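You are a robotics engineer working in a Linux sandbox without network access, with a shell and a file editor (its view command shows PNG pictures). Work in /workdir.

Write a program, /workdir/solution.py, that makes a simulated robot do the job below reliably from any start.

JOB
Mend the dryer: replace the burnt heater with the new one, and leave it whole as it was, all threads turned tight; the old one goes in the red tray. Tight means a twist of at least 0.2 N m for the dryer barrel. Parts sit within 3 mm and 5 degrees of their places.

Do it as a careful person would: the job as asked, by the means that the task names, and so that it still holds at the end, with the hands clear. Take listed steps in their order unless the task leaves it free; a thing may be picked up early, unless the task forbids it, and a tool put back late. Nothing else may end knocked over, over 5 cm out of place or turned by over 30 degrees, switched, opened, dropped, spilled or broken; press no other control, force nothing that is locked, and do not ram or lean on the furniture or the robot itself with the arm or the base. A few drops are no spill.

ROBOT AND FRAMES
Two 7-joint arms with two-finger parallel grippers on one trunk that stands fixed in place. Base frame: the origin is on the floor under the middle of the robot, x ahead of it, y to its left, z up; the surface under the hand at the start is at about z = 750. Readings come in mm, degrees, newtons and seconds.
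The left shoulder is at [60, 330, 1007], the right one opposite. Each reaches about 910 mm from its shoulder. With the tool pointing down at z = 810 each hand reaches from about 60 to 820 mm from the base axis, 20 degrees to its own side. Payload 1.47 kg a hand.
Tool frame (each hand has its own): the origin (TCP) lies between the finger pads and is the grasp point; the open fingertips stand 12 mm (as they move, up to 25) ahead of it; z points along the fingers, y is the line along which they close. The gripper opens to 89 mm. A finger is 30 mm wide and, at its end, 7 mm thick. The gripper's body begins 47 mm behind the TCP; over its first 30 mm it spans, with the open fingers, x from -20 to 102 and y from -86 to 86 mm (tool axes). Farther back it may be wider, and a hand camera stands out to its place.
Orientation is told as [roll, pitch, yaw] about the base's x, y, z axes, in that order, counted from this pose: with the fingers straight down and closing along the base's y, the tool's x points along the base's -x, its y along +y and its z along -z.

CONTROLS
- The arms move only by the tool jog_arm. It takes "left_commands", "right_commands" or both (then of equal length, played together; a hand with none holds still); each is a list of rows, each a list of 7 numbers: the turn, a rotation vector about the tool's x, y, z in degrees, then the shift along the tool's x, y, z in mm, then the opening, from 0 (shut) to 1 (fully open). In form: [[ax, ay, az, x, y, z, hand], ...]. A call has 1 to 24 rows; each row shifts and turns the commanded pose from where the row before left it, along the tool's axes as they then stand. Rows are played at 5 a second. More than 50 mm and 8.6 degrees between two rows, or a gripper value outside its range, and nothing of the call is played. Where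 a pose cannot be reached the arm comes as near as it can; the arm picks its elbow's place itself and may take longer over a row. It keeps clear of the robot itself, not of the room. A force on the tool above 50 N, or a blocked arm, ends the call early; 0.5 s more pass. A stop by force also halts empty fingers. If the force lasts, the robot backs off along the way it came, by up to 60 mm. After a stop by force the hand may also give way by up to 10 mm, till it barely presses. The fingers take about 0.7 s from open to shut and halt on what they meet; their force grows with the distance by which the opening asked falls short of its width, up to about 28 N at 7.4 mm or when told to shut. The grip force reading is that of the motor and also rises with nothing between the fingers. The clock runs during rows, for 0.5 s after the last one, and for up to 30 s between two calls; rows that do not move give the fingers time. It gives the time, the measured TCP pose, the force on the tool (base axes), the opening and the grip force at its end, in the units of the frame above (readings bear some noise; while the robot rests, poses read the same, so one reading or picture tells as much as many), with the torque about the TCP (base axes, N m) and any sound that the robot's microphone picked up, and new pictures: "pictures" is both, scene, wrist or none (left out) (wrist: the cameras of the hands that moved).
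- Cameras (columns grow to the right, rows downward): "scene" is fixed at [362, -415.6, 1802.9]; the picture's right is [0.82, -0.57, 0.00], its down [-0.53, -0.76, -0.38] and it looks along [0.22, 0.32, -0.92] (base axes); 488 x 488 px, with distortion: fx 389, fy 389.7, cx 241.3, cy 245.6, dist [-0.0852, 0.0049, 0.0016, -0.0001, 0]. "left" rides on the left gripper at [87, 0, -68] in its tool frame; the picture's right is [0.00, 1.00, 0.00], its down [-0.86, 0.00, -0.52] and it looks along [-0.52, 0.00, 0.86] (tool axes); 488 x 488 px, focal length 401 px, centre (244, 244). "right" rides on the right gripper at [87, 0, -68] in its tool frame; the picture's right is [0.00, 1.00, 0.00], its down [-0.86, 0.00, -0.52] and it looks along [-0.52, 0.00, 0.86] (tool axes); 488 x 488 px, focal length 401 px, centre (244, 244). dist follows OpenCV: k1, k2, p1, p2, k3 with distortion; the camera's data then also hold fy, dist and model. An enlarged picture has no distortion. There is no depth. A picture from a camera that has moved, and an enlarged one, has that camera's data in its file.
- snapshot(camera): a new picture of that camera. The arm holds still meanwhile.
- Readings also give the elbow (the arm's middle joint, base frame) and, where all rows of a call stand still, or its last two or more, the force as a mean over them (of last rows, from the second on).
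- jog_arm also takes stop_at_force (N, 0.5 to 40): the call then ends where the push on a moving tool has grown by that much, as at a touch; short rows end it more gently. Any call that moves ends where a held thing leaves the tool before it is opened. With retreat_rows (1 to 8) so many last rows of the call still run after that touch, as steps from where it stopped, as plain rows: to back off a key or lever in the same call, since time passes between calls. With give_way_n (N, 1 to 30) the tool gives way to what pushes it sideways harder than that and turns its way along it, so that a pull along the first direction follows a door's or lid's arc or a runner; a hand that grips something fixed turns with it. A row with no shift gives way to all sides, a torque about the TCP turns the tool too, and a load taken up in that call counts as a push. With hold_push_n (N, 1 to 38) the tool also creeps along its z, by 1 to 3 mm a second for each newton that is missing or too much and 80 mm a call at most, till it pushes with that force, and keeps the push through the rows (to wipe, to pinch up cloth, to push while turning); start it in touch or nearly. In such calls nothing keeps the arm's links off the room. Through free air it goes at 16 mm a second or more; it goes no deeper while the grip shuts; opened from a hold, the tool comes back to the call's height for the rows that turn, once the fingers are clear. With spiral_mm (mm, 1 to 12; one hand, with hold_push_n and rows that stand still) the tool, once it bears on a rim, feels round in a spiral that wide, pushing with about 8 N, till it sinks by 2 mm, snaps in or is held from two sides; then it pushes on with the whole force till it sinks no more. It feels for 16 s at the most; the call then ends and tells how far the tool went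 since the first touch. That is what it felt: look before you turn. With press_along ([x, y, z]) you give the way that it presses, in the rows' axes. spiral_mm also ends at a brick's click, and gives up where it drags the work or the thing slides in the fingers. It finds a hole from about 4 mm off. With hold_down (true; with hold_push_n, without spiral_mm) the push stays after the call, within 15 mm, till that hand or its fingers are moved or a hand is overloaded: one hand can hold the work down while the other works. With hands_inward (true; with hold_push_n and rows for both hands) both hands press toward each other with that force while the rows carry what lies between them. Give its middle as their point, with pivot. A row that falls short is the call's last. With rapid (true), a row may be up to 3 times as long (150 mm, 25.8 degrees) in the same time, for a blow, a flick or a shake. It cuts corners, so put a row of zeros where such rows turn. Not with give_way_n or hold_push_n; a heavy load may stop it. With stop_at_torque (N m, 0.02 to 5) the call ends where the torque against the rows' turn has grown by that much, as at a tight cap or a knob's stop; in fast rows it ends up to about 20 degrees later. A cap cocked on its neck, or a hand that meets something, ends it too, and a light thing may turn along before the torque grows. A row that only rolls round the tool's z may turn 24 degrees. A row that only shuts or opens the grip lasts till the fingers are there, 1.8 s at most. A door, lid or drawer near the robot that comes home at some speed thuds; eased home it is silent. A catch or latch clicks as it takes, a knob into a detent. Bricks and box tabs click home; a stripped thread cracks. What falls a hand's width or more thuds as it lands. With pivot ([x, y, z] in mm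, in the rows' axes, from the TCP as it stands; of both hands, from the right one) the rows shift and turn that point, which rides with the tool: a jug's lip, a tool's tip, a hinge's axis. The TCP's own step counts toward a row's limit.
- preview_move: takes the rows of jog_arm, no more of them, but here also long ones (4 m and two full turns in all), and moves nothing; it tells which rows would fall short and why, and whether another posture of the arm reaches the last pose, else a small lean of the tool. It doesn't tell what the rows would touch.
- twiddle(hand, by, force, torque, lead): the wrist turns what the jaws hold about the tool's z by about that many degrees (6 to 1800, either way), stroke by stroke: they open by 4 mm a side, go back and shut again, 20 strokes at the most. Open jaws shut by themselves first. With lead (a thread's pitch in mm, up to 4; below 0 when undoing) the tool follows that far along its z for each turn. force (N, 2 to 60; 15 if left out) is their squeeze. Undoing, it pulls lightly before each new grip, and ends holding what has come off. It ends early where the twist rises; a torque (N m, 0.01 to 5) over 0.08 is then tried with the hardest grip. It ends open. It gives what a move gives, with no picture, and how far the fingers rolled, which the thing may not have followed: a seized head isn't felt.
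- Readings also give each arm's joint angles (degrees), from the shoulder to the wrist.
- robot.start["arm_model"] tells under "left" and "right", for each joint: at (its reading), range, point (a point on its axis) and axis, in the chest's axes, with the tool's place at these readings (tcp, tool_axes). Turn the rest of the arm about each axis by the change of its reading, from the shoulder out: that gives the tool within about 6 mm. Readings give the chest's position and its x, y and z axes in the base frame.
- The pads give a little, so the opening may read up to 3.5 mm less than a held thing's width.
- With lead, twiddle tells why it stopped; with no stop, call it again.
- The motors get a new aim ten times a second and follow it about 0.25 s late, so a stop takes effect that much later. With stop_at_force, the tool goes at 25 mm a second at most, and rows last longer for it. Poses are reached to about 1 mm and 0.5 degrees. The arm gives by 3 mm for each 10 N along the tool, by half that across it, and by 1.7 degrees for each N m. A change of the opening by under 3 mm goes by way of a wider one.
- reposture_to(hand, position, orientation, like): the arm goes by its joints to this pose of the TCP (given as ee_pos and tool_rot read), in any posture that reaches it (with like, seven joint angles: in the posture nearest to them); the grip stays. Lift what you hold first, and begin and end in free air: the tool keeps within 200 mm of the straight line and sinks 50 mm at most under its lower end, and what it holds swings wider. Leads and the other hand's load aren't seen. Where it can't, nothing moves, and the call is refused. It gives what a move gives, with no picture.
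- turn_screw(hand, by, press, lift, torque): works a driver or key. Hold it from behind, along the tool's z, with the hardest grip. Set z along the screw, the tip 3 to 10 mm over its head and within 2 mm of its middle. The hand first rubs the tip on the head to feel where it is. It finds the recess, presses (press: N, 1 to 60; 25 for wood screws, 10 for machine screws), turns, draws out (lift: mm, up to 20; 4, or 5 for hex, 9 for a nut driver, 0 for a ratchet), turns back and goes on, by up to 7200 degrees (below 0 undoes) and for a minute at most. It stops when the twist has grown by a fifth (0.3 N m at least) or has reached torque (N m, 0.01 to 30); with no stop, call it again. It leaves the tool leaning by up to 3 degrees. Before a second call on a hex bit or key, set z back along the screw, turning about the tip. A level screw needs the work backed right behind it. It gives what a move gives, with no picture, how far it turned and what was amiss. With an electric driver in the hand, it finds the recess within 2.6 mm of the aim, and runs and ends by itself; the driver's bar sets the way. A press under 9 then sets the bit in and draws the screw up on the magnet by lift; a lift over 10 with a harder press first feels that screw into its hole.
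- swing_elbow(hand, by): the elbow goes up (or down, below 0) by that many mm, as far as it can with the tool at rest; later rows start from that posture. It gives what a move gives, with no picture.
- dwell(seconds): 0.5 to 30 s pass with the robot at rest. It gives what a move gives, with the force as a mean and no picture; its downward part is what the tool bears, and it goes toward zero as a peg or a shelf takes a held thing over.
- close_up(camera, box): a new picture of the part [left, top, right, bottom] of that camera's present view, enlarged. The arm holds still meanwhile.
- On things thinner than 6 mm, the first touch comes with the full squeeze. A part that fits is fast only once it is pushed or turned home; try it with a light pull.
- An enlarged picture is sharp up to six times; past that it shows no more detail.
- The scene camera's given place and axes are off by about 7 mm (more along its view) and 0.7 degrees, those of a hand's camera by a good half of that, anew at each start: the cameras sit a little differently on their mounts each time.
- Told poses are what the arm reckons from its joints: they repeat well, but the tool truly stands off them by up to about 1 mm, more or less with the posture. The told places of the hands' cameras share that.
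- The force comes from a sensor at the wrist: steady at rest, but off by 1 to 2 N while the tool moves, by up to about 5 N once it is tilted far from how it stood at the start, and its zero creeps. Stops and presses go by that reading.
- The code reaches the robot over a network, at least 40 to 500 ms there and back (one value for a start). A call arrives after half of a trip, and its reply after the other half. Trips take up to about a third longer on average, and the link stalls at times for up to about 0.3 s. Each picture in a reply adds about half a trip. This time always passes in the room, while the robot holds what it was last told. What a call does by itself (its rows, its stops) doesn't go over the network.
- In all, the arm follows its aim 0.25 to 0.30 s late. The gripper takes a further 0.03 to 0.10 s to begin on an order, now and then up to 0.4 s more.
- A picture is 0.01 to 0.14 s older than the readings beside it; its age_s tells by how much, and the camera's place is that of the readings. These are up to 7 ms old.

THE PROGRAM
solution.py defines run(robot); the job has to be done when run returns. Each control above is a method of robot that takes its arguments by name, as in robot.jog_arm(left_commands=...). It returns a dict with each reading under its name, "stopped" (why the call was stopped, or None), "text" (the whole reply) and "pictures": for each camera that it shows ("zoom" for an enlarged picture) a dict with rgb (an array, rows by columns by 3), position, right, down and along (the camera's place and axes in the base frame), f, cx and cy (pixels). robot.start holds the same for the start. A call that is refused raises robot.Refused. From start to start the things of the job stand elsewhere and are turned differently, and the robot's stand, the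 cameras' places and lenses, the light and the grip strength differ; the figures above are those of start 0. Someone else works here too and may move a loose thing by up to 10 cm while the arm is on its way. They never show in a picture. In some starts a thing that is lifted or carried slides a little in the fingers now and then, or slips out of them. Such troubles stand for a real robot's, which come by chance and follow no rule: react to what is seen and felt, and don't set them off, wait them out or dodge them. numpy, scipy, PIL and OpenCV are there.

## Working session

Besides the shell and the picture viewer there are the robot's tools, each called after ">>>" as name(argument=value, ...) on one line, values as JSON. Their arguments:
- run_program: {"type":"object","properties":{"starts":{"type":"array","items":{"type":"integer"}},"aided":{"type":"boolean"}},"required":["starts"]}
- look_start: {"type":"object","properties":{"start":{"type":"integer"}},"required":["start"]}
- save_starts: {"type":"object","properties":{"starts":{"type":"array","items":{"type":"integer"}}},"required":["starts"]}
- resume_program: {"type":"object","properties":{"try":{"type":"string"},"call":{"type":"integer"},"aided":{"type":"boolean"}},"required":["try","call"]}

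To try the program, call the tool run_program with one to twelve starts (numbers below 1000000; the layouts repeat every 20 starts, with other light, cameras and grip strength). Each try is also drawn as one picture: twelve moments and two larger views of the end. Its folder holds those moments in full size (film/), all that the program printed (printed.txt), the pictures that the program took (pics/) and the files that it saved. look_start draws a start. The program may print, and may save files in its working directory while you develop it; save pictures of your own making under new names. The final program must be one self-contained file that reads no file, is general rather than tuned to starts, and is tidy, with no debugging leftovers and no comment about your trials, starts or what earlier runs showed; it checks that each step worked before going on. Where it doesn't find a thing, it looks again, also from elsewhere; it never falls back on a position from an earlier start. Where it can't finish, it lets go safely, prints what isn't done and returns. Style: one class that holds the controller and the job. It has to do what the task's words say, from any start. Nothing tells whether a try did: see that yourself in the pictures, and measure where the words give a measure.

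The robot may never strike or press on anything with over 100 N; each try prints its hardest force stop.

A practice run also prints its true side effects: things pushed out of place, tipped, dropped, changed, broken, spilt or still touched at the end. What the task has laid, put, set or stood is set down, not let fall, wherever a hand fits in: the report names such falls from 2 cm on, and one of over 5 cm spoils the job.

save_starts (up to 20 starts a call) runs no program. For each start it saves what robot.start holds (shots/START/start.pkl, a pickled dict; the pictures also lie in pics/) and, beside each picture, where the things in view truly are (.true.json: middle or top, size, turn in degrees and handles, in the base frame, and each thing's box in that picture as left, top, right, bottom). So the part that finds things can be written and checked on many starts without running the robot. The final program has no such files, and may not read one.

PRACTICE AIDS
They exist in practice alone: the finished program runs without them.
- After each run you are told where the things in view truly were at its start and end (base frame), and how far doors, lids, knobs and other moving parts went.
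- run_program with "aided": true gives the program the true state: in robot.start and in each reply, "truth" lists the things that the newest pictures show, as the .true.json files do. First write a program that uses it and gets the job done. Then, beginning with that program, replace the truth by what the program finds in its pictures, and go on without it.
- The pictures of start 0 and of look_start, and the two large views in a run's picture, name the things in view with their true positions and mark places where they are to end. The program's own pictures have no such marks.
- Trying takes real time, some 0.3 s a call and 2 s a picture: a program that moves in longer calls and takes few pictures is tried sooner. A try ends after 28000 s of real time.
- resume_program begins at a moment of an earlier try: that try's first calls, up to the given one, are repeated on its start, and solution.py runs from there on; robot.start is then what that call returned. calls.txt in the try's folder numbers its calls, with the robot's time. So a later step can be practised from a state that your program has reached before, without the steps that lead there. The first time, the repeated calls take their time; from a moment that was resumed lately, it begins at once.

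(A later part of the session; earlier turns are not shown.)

>>> run_program(starts=[901500,901805,902306,902711,903416,903717,904218,904619,905303,905708,906214,906607], aided=true)

```text
start 901500: the program ran to its end; ended at 737 s after 403 calls; force stops 0; side effects: none; picture: runs/022_start901500/film.png
truly, at the start (base frame, mm): new heater middle [507.0, 184.0, 779.0], turned -28.0 degrees; front grille middle [480.0, 15.0, 874.0], turned -90.0 degrees; dryer barrel middle [480.0, 15.0, 849.0], turned -90.0 degrees; dryer nozzle middle [480.0, 15.0, 903.0], turned -90.0 degrees; red tray top [551.0, -240.0, 754.0], turned -97.0 degrees; spare dryer body middle [480.0, -44.0, 793.0], turned -90.0 degrees; dryer jig middle [480.0, -30.0, 775.0], turned -90.0 degrees; heater board middle [552.0, 245.0, 754.0], turned -99.0 degrees; red tray middle [551.0, -240.0, 765.0], turned -97.0 degrees; spray trigger middle [736.0, -30.0, 917.0], turned to -0.0 degrees (shut 0.0, open 20.0)
truly, at the end (base frame, mm): new heater middle [481.0, 16.0, 838.0], turned -91.0 degrees; front grille middle [481.0, 16.0, 874.0], turned -93.0 degrees; dryer barrel middle [481.0, 16.0, 849.0], turned 177.0 degrees; dryer nozzle middle [481.0, 16.0, 903.0], turned 177.0 degrees; burnt heater middle [551.0, -240.0, 778.0], turned -109.0 degrees; red tray top [551.0, -240.0, 754.0], turned -97.0 degrees; red tray middle [551.0, -240.0, 765.0], turned -97.0 degrees; heater board middle [552.0, 245.0, 754.0], turned -99.0 degrees; mug middle [660.0, -495.0, 792.0], turned -125.0 degrees; coaster middle [430.0, -670.0, 753.0], turned -78.0 degrees; teaspoon middle [555.0, -700.0, 757.0], turned 98.0 degrees
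truly, parts that move: spray trigger turns from 0 (shut) to 20 (open) degrees: -0 at the start, -0 to -0 on the way, -0 at the end; kettle switch turns from 0 (shut) to 14 (open) degrees: 0 at the start, 0 to 0 on the way, 0 at the end; middle desk drawer slides from 0 (shut) to 350 (open) mm: 0 at the start, 0 to 0 on the way, 0 at the end; left desk drawer slides from 0 (shut) to 350 (open) mm: 0 at the start, 0 to 0 on the way, 0 at the end

start 901805: the program ran to its end; ended at 205 s after 82 calls; force stops 0; side effects: none; picture: runs/022_start901805/film.png
truly, at the start (base frame, mm): new heater middle [573.0, 175.0, 774.0], turned 142.0 degrees; front grille middle [630.0, 15.0, 874.0], turned -90.0 degrees; dryer barrel middle [630.0, 15.0, 849.0], turned -90.0 degrees; dryer nozzle middle [630.0, 15.0, 903.0], turned -90.0 degrees; red tray top [716.0, -241.0, 754.0], turned -96.0 degrees; spare dryer body middle [630.0, -44.0, 793.0], turned -90.0 degrees
truly, at the end (base frame, mm): new heater middle [573.0, 175.0, 774.0], turned 142.0 degrees; heat shield middle [629.0, 15.0, 844.0], turned -89.0 degrees; front grille middle [630.0, 15.0, 874.0], turned -89.0 degrees; dryer barrel middle [537.0, -128.0, 778.0], turned 175.0 degrees; dryer nozzle middle [542.0, -75.0, 778.0], turned 173.0 degrees; red tray top [716.0, -241.0, 754.0], turned -96.0 degrees
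truly, parts that move: spray trigger turns from 0 (shut) to 20 (open) degrees: -0 at the start, -0 to -0 on the way, -0 at the end; kettle switch turns from 0 (shut) to 14 (open) degrees: 0 at the start, 0 to 0 on the way, 0 at the end; middle desk drawer slides from 0 (shut) to 350 (open) mm: 0 at the start, 0 to 0 on the way, 0 at the end
Stopped because there is no room for the fingers round the barrel. Not done: take off the barrel; take off the heat shield; put the burnt heater in the red tray; fit the new heater; refit the heat shield and its grille; screw the barrel on tight.

start 902306: the program ran to its end; ended at 2959 s after 534 calls; force stops 0; side effects: spray bottle tipped; hd grille on the floor; spray bottle was pushed out of place; picture: runs/022_start902306/film.png
truly, at the start (base frame, mm): new heater middle [587.0, 245.0, 782.0], turned -76.0 degrees; front grille middle [480.0, 65.0, 874.0], turned -90.0 degrees; dryer barrel middle [480.0, 65.0, 849.0], turned -90.0 degrees; dryer nozzle middle [480.0, 65.0, 903.0], turned -90.0 degrees; red tray top [549.0, -198.0, 754.0], turned -97.0 degrees; spare dryer body middle [480.0, 6.0, 793.0], turned -90.0 degrees; dryer jig middle [480.0, 20.0, 775.0], turned -90.0 degrees; red tray middle [549.0, -198.0, 765.0], turned -97.0 degrees; spray trigger middle [736.0, 20.0, 917.0], turned to -0.0 degrees (shut 0.0, open 20.0)
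truly, at the end (base frame, mm): new heater middle [481.0, 65.0, 838.0], turned -89.0 degrees; heat shield middle [480.0, 65.0, 844.0], turned -17.0 degrees; front grille middle [349.0, -237.0, 8.0], turned -141.0 degrees; dryer barrel middle [396.0, -184.0, 795.0], turned -90.0 degrees; dryer nozzle middle [396.0, -184.0, 849.0], turned -90.0 degrees; burnt heater middle [549.0, -197.0, 778.0], turned -114.0 degrees; red tray top [549.0, -198.0, 754.0], turned -97.0 degrees; remote channel down button middle [446.0, -833.0, 769.0], slid to -0.0 (shut 0.0, open 2.0); remote volume down button middle [421.0, -828.0, 769.0], slid to -0.0 (shut 0.0, open 2.0); remote channel up button middle [449.0, -816.0, 769.0], slid to -0.0 (shut 0.0, open 2.0); remote volume up button middle [425.0, -811.0, 769.0], slid to -0.0 (shut 0.0, open 2.0); remote number zero button middle [441.0, -793.0, 769.0], slid to -0.0 (shut 0.0, open 2.0); remote number eight button middle [444.0, -780.0, 769.0], slid to -0.0 (shut 0.0, open 2.0); remote number nine button middle [456.0, -782.0, 769.0], slid to -0.0 (shut 0.0, open 2.0); remote number seven button middle [432.0, -777.0, 769.0], slid to -0.0 (shut 0.0, open 2.0); television remote middle [440.0, -798.0, 759.0], turned -12.0 degrees
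truly, parts that move: spray trigger turns from 0 (shut) to 20 (open) degrees: -0 at the start, -0 to -0 on the way, -0 at the end; kettle switch turns from 0 (shut) to 14 (open) degrees: 0 at the start, 0 to 0 on the way, 0 at the end; middle desk drawer slides from 0 (shut) to 350 (open) mm: 0 at the start, 0 to 0 on the way, 0 at the end; tea caddy lid turns from 0 (shut) to 100 (open) degrees: -0 at the start, -0 to -0 on the way, -0 at the end; top pedestal drawer slides from 0 (shut) to 350 (open) mm: 0 at the start, 0 to 0 on the way, 0 at the end; kettle lid turns from 0 (shut) to 80 (open) degrees: -0 at the start, -0 to -0 on the way, -0 at the end; left desk drawer slides from 0 (shut) to 350 (open) mm: 0 at the start, 0 to 0 on the way, 0 at the end; remote power button slides from 0 (shut) to 2 (open) mm: -0 at the start, -0 to -0 on the way, -0 at the end
Stopped because the right arm fell short of its goal. Not done: refit the heat shield and its grille; screw the barrel on tight.
The right hand is not clear, because the right arm fell short of its goal.

start 902711: the program ran to its end; ended at 598 s after 285 calls; force stops 0; side effects: none; picture: runs/022_start902711/film.png
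truly, at the start (base frame, mm): new heater middle [478.0, 173.0, 774.0], turned 120.0 degrees; front grille middle [480.0, 15.0, 874.0], turned -90.0 degrees; dryer barrel middle [480.0, 15.0, 849.0], turned -90.0 degrees; dryer nozzle middle [480.0, 15.0, 903.0], turned -90.0 degrees; burnt heater middle [480.0, 15.0, 838.0], turned -90.0 degrees; red tray top [533.0, -255.0, 754.0], turned -89.0 degrees; spare dryer body middle [480.0, -44.0, 793.0], turned -90.0 degrees; dryer jig middle [480.0, -30.0, 775.0], turned -90.0 degrees; red tray middle [533.0, -255.0, 765.0], turned -89.0 degrees; spray trigger middle [736.0, -30.0, 917.0], turned to -0.0 degrees (shut 0.0, open 20.0); heater board middle [547.0, 243.0, 754.0], turned -108.0 degrees
truly, at the end (base frame, mm): new heater middle [481.0, 16.0, 838.0], turned 90.0 degrees; front grille middle [481.0, 16.0, 874.0], turned 90.0 degrees; dryer barrel middle [481.0, 16.0, 849.0], turned -92.0 degrees; dryer nozzle middle [481.0, 16.0, 903.0], turned -92.0 degrees; burnt heater middle [534.0, -254.0, 778.0], turned 114.0 degrees; red tray top [533.0, -255.0, 754.0], turned -89.0 degrees; red tray middle [533.0, -255.0, 765.0], turned -89.0 degrees; heater board middle [547.0, 243.0, 754.0], turned -108.0 degrees; mug middle [660.0, -495.0, 792.0], turned -125.0 degrees; coaster middle [430.0, -670.0, 753.0], turned -78.0 degrees; teaspoon middle [555.0, -700.0, 757.0], turned 98.0 degrees
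truly, parts that move: spray trigger turns from 0 (shut) to 20 (open) degrees: -0 at the start, -0 to -0 on the way, -0 at the end; kettle switch turns from 0 (shut) to 14 (open) degrees: 0 at the start, 0 to 0 on the way, 0 at the end; middle desk drawer slides from 0 (shut) to 350 (open) mm: 0 at the start, 0 to 0 on the way, 0 at the end; left desk drawer slides from 0 (shut) to 350 (open) mm: 0 at the start, 0 to 0 on the way, 0 at the end

start 903416: the program ran to its end; ended at 847 s after 306 calls; force stops 0; side effects: none; picture: runs/022_start903416/film.png
truly, at the start (base frame, mm): new heater middle [703.0, 251.0, 782.0], turned 33.0 degrees; dryer barrel middle [630.0, -35.0, 849.0], turned -90.0 degrees; dryer nozzle middle [630.0, -35.0, 903.0], turned -90.0 degrees; red tray top [684.0, -289.0, 754.0], turned -88.0 degrees; spare dryer body middle [630.0, -94.0, 793.0], turned -90.0 degrees; dryer jig middle [630.0, -80.0, 775.0], turned -90.0 degrees; heater board middle [709.0, 220.0, 754.0], turned -70.0 degrees; red tray middle [684.0, -289.0, 765.0], turned -88.0 degrees
truly, at the end (base frame, mm): new heater middle [703.0, 251.0, 782.0], turned 33.0 degrees; heat shield middle [545.0, -450.0, 777.0], turned -90.0 degrees; front grille middle [545.0, -451.0, 807.0], turned -90.0 degrees; dryer barrel middle [545.0, -284.0, 795.0], turned -90.0 degrees; dryer nozzle middle [545.0, -284.0, 849.0], turned -90.0 degrees; burnt heater middle [655.0, -138.0, 824.0], turned -151.0 degrees; red tray top [684.0, -289.0, 754.0], turned -88.0 degrees
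truly, parts that move: spray trigger turns from 0 (shut) to 20 (open) degrees: -0 at the start, -0 to -0 on the way, -0 at the end; kettle switch turns from 0 (shut) to 14 (open) degrees: 0 at the start, 0 to 0 on the way, 0 at the end; middle desk drawer slides from 0 (shut) to 350 (open) mm: 0 at the start, 0 to 0 on the way, 0 at the end; top pedestal drawer slides from 0 (shut) to 350 (open) mm: 0 at the start, 0 to 0 on the way, 0 at the end; kettle lid turns from 0 (shut) to 80 (open) degrees: -0 at the start, -0 to -0 on the way, -0 at the end; remote power button slides from 0 (shut) to 2 (open) mm: -0 at the start, -0 to -0 on the way, -0 at the end; remote mute button slides from 0 (shut) to 2 (open) mm: -0 at the start, -0 to -0 on the way, -0 at the end; remote number one button slides from 0 (shut) to 2 (open) mm: -0 at the start, -0 to -0 on the way, -0 at the end
Stopped because the burnt heater is nowhere to be seen. Not done: put the burnt heater in the red tray; fit the new heater; refit the heat shield and its grille; screw the barrel on tight.

start 903717: the program ran to its end; ended at 571 s after 326 calls; force stops 0; side effects: hd burnt was dropped, not set down; picture: runs/022_start903717/film.png
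truly, at the start (base frame, mm): new heater middle [698.0, 79.0, 774.0], turned 90.0 degrees; front grille middle [580.0, -35.0, 874.0], turned -90.0 degrees; dryer barrel middle [580.0, -35.0, 849.0], turned -90.0 degrees; dryer nozzle middle [580.0, -35.0, 903.0], turned -90.0 degrees; red tray top [654.0, -295.0, 754.0], turned -70.0 degrees; spare dryer body middle [580.0, -94.0, 793.0], turned -90.0 degrees; heater board middle [613.0, 189.0, 754.0], turned -74.0 degrees
truly, at the end (base frame, mm): new heater middle [581.0, -36.0, 838.0], turned 89.0 degrees; front grille middle [582.0, -35.0, 874.0], turned -90.0 degrees; dryer barrel middle [581.0, -36.0, 849.0], turned -91.0 degrees; dryer nozzle middle [581.0, -36.0, 903.0], turned -91.0 degrees; burnt heater middle [647.0, -312.0, 775.0], turned 173.0 degrees; red tray top [657.0, -294.0, 754.0], turned -69.0 degrees; red tray middle [657.0, -294.0, 765.0], turned -69.0 degrees
truly, parts that move: spray trigger turns from 0 (shut) to 20 (open) degrees: -0 at the start, -0 to -0 on the way, -0 at the end; kettle switch turns from 0 (shut) to 14 (open) degrees: 0 at the start, 0 to 0 on the way, 0 at the end; middle desk drawer slides from 0 (shut) to 350 (open) mm: 0 at the start, 0 to 0 on the way, 0 at the end; top pedestal drawer slides from 0 (shut) to 350 (open) mm: 0 at the start, 0 to 0 on the way, 0 at the end; kettle lid turns from 0 (shut) to 80 (open) degrees: -0 at the start, -0 to -0 on the way, -0 at the end

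start 904218: the program ran to its end; ended at 596 s after 213 calls; force stops 0; side effects: none; picture: runs/022_start904218/film.png
truly, at the start (base frame, mm): new heater middle [485.0, 277.0, 778.0], turned 30.0 degrees; front grille middle [430.0, -35.0, 874.0], turned -90.0 degrees; dryer barrel middle [430.0, -35.0, 849.0], turned -90.0 degrees; dryer nozzle middle [430.0, -35.0, 903.0], turned -90.0 degrees; red tray top [494.0, -306.0, 754.0], turned -95.0 degrees; spare dryer body middle [430.0, -94.0, 793.0], turned -90.0 degrees; heater board middle [453.0, 208.0, 754.0], turned -120.0 degrees; dryer jig middle [430.0, -80.0, 775.0], turned -90.0 degrees; red tray middle [494.0, -306.0, 765.0], turned -95.0 degrees
truly, at the end (base frame, mm): new heater middle [347.0, 628.0, 771.0], turned -175.0 degrees; heat shield middle [346.0, -450.0, 777.0], turned -90.0 degrees; front grille middle [346.0, -450.0, 807.0], turned -90.0 degrees; dryer barrel middle [346.0, -285.0, 795.0], turned -90.0 degrees; dryer nozzle middle [346.0, -285.0, 849.0], turned -90.0 degrees; burnt heater middle [495.0, -306.0, 778.0], turned -115.0 degrees; red tray top [494.0, -306.0, 754.0], turned -95.0 degrees; red tray middle [494.0, -306.0, 765.0], turned -95.0 degrees; mug middle [610.0, -545.0, 792.0], turned -125.0 degrees; heater board middle [453.0, 208.0, 754.0], turned -120.0 degrees; coaster middle [380.0, -720.0, 753.0], turned -78.0 degrees
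truly, parts that move: kettle switch turns from 0 (shut) to 14 (open) degrees: 0 at the start, 0 to 0 on the way, 0 at the end; kettle lid turns from 0 (shut) to 80 (open) degrees: -0 at the start, -0 to -0 on the way, -0 at the end; spray trigger turns from 0 (shut) to 20 (open) degrees: -0 at the start, -0 to -0 on the way, -0 at the end; middle desk drawer slides from 0 (shut) to 350 (open) mm: 0 at the start, 0 to 0 on the way, 0 at the end; left desk drawer slides from 0 (shut) to 350 (open) mm: 0 at the start, 0 to 0 on the way, 0 at the end
Stopped because the new heater is nowhere to be seen. Not done: fit the new heater; refit the heat shield and its grille; screw the barrel on tight.

start 904619: the program ran to its end; ended at 410 s after 179 calls; force stops 0; side effects: none; picture: runs/022_start904619/film.png
truly, at the start (base frame, mm): new heater middle [632.0, 329.0, 779.0], turned -136.0 degrees; front grille middle [530.0, 65.0, 874.0], turned -90.0 degrees; dryer barrel middle [530.0, 65.0, 849.0], turned -90.0 degrees; dryer nozzle middle [530.0, 65.0, 903.0], turned -90.0 degrees; red tray top [600.0, -202.0, 754.0], turned -89.0 degrees; spare dryer body middle [530.0, 6.0, 793.0], turned -90.0 degrees; dryer jig middle [530.0, 20.0, 775.0], turned -90.0 degrees; red tray middle [600.0, -202.0, 765.0], turned -89.0 degrees
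truly, at the end (base frame, mm): new heater middle [619.0, 24.0, 771.0], turned 97.0 degrees; heat shield middle [429.0, -319.0, 777.0], turned -90.0 degrees; front grille middle [429.0, -319.0, 807.0], turned -90.0 degrees; dryer barrel middle [446.0, -169.0, 795.0], turned -90.0 degrees; dryer nozzle middle [446.0, -169.0, 849.0], turned -90.0 degrees; burnt heater middle [600.0, -202.0, 778.0], turned -114.0 degrees; red tray top [600.0, -202.0, 754.0], turned -89.0 degrees; heater board middle [558.0, 292.0, 754.0], turned -121.0 degrees; coaster middle [480.0, -620.0, 753.0], turned -78.0 degrees; mug middle [710.0, -445.0, 792.0], turned -125.0 degrees; teaspoon middle [605.0, -650.0, 757.0], turned 98.0 degrees; red tray middle [600.0, -202.0, 765.0], turned -89.0 degrees
truly, parts that move: spray trigger turns from 0 (shut) to 20 (open) degrees: -0 at the start, -0 to -0 on the way, -0 at the end; kettle switch turns from 0 (shut) to 14 (open) degrees: 0 at the start, 0 to 0 on the way, 0 at the end; middle desk drawer slides from 0 (shut) to 350 (open) mm: 0 at the start, 0 to 0 on the way, 0 at the end; left desk drawer slides from 0 (shut) to 350 (open) mm: 0 at the start, 0 to 0 on the way, 0 at the end; kettle lid turns from 0 (shut) to 80 (open) degrees: -0 at the start, -0 to -0 on the way, -0 at the end
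Stopped because a place is out of the left arm's reach. Not done: fit the new heater; refit the heat shield and its grille; screw the barrel on tight.

start 905303: the program ran to its end; ended at 641 s after 220 calls; force stops 0; side effects: none; picture: runs/022_start905303/film.png
truly, at the start (base frame, mm): new heater middle [686.0, 120.0, 774.0], turned 115.0 degrees; front grille middle [580.0, -35.0, 874.0], turned -90.0 degrees; dryer barrel middle [580.0, -35.0, 849.0], turned -90.0 degrees; dryer nozzle middle [580.0, -35.0, 903.0], turned -90.0 degrees; red tray top [652.0, -310.0, 754.0], turned -91.0 degrees; spare dryer body middle [580.0, -94.0, 793.0], turned -90.0 degrees; dryer jig middle [580.0, -80.0, 775.0], turned -90.0 degrees; heater board middle [590.0, 178.0, 754.0], turned -96.0 degrees
truly, at the end (base frame, mm): new heater middle [580.0, -35.0, 838.0], turned 150.0 degrees; heat shield middle [498.0, -386.0, 777.0], turned -89.0 degrees; front grille middle [499.0, -387.0, 807.0], turned -89.0 degrees; dryer barrel middle [495.0, -285.0, 795.0], turned -90.0 degrees; dryer nozzle middle [495.0, -285.0, 849.0], turned -90.0 degrees; burnt heater middle [650.0, -311.0, 778.0], turned -114.0 degrees; red tray top [652.0, -310.0, 754.0], turned -91.0 degrees; red tray middle [652.0, -310.0, 765.0], turned -91.0 degrees
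truly, parts that move: spray trigger turns from 0 (shut) to 20 (open) degrees: -0 at the start, -0 to -0 on the way, -0 at the end; kettle switch turns from 0 (shut) to 14 (open) degrees: 0 at the start, 0 to 0 on the way, 0 at the end; middle desk drawer slides from 0 (shut) to 350 (open) mm: 0 at the start, 0 to 0 on the way, 0 at the end; top pedestal drawer slides from 0 (shut) to 350 (open) mm: 0 at the start, 0 to 0 on the way, 0 at the end; kettle lid turns from 0 (shut) to 80 (open) degrees: -0 at the start, -0 to -0 on the way, -0 at the end; left desk drawer slides from 0 (shut) to 350 (open) mm: 0 at the start, 0 to 0 on the way, 0 at the end
Stopped because there is no room for the fingers round the heat shield. Not done: refit the heat shield and its grille; screw the barrel on tight.

start 905708: the program ran to its end; ended at 555 s after 207 calls; force stops 0; side effects: none; picture: runs/022_start905708/film.png
truly, at the start (base frame, mm): new heater middle [479.0, 73.0, 778.0], turned 87.0 degrees; front grille middle [480.0, -85.0, 874.0], turned -90.0 degrees; dryer barrel middle [480.0, -85.0, 849.0], turned -90.0 degrees; dryer nozzle middle [480.0, -85.0, 903.0], turned -90.0 degrees; burnt heater middle [480.0, -85.0, 838.0], turned -90.0 degrees; red tray top [545.0, -346.0, 754.0], turned -96.0 degrees; spare dryer body middle [480.0, -144.0, 793.0], turned -90.0 degrees; dryer jig middle [480.0, -130.0, 775.0], turned -90.0 degrees; heater board middle [542.0, 150.0, 754.0], turned -73.0 degrees; red tray middle [545.0, -346.0, 765.0], turned -96.0 degrees; spray bottle middle [715.0, -136.0, 853.0], turned -165.0 degrees
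truly, at the end (base frame, mm): new heater middle [480.0, -85.0, 838.0], turned 150.0 degrees; heat shield middle [469.0, -279.0, 773.0], turned 178.0 degrees; front grille middle [467.0, -309.0, 773.0], turned 177.0 degrees; dryer barrel middle [409.0, -337.0, 795.0], turned -90.0 degrees; dryer nozzle middle [409.0, -337.0, 849.0], turned -90.0 degrees; burnt heater middle [544.0, -346.0, 778.0], turned 163.0 degrees; red tray top [545.0, -346.0, 754.0], turned -96.0 degrees; red tray middle [545.0, -346.0, 765.0], turned -96.0 degrees; mug middle [660.0, -595.0, 792.0], turned -125.0 degrees; spare dryer body middle [480.0, -144.0, 793.0], turned -89.0 degrees; dryer jig middle [480.0, -130.0, 775.0], turned -90.0 degrees
truly, parts that move: spray trigger turns from 0 (shut) to 20 (open) degrees: -0 at the start, -0 to -0 on the way, -0 at the end; kettle switch turns from 0 (shut) to 14 (open) degrees: 0 at the start, 0 to 0 on the way, 0 at the end; middle desk drawer slides from 0 (shut) to 350 (open) mm: 0 at the start, 0 to 0 on the way, 0 at the end; left desk drawer slides from 0 (shut) to 350 (open) mm: 0 at the start, 0 to 0 on the way, 0 at the end; kettle lid turns from 0 (shut) to 80 (open) degrees: -0 at the start, -0 to -0 on the way, -0 at the end
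Stopped because there is no room for the fingers round the heat shield. Not done: refit the heat shield and its grille; screw the barrel on tight.

start 906214: the program ran to its end; ended at 601 s after 304 calls; force stops 0; side effects: none; picture: runs/022_start906214/film.png
truly, at the start (base frame, mm): new heater middle [565.0, 260.0, 778.0], turned -156.0 degrees; front grille middle [580.0, -35.0, 874.0], turned -90.0 degrees; dryer barrel middle [580.0, -35.0, 849.0], turned -90.0 degrees; dryer nozzle middle [580.0, -35.0, 903.0], turned -90.0 degrees; red tray top [664.0, -291.0, 754.0], turned -79.0 degrees; spare dryer body middle [580.0, -94.0, 793.0], turned -90.0 degrees; dryer jig middle [580.0, -80.0, 775.0], turned -90.0 degrees; red tray middle [664.0, -291.0, 765.0], turned -79.0 degrees
truly, at the end (base frame, mm): new heater middle [581.0, -34.0, 838.0], turned 149.0 degrees; front grille middle [582.0, -34.0, 874.0], turned -92.0 degrees; dryer barrel middle [581.0, -34.0, 849.0], turned -89.0 degrees; dryer nozzle middle [581.0, -34.0, 903.0], turned -89.0 degrees; burnt heater middle [664.0, -291.0, 778.0], turned -99.0 degrees; red tray top [664.0, -291.0, 754.0], turned -79.0 degrees; red tray middle [664.0, -291.0, 765.0], turned -79.0 degrees; heater board middle [640.0, 231.0, 754.0], turned -90.0 degrees
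truly, parts that move: spray trigger turns from 0 (shut) to 20 (open) degrees: -0 at the start, -0 to -0 on the way, -0 at the end; kettle switch turns from 0 (shut) to 14 (open) degrees: 0 at the start, 0 to 0 on the way, 0 at the end; middle desk drawer slides from 0 (shut) to 350 (open) mm: 0 at the start, 0 to 0 on the way, 0 at the end; top pedestal drawer slides from 0 (shut) to 350 (open) mm: 0 at the start, 0 to 0 on the way, 0 at the end; left desk drawer slides from 0 (shut) to 350 (open) mm: 0 at the start, 0 to 0 on the way, 0 at the end; kettle lid turns from 0 (shut) to 80 (open) degrees: -0 at the start, -0 to -0 on the way, -0 at the end

start 906607: the program ran to its end; ended at 978 s after 358 calls; force stops 0; side effects: hd barrel on the floor; hd nozzle on the floor; picture: runs/022_start906607/film.png
truly, at the start (base frame, mm): new heater middle [493.0, 106.0, 774.0], turned -173.0 degrees; front grille middle [530.0, -35.0, 874.0], turned -90.0 degrees; dryer barrel middle [530.0, -35.0, 849.0], turned -90.0 degrees; dryer nozzle middle [530.0, -35.0, 903.0], turned -90.0 degrees; burnt heater middle [530.0, -35.0, 838.0], turned -90.0 degrees; red tray top [586.0, -286.0, 754.0], turned -88.0 degrees; spare dryer body middle [530.0, -94.0, 793.0], turned -90.0 degrees; dryer jig middle [530.0, -80.0, 775.0], turned -90.0 degrees; heater board middle [603.0, 243.0, 754.0], turned -68.0 degrees
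truly, at the end (base frame, mm): new heater middle [531.0, -35.0, 838.0], turned 149.0 degrees; heat shield middle [531.0, -35.0, 844.0], turned -90.0 degrees; front grille middle [531.0, -35.0, 874.0], turned -90.0 degrees; dryer barrel middle [174.0, -471.0, 28.0], turned -93.0 degrees; dryer nozzle middle [228.0, -474.0, 28.0], turned -94.0 degrees; burnt heater middle [585.0, -289.0, 778.0], turned 115.0 degrees; red tray top [586.0, -286.0, 754.0], turned -88.0 degrees; red tray middle [586.0, -286.0, 765.0], turned -88.0 degrees; heater board middle [603.0, 243.0, 754.0], turned -68.0 degrees; mug middle [710.0, -545.0, 792.0], turned -125.0 degrees
truly, parts that move: spray trigger turns from 0 (shut) to 20 (open) degrees: -0 at the start, -0 to -0 on the way, -0 at the end; kettle switch turns from 0 (shut) to 14 (open) degrees: 0 at the start, 0 to 0 on the way, 0 at the end; middle desk drawer slides from 0 (shut) to 350 (open) mm: 0 at the start, 0 to 0 on the way, 0 at the end; left desk drawer slides from 0 (shut) to 350 (open) mm: 0 at the start, 0 to 0 on the way, 0 at the end
Stopped because the barrel is nowhere to be seen. Not done: screw the barrel on tight.
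```

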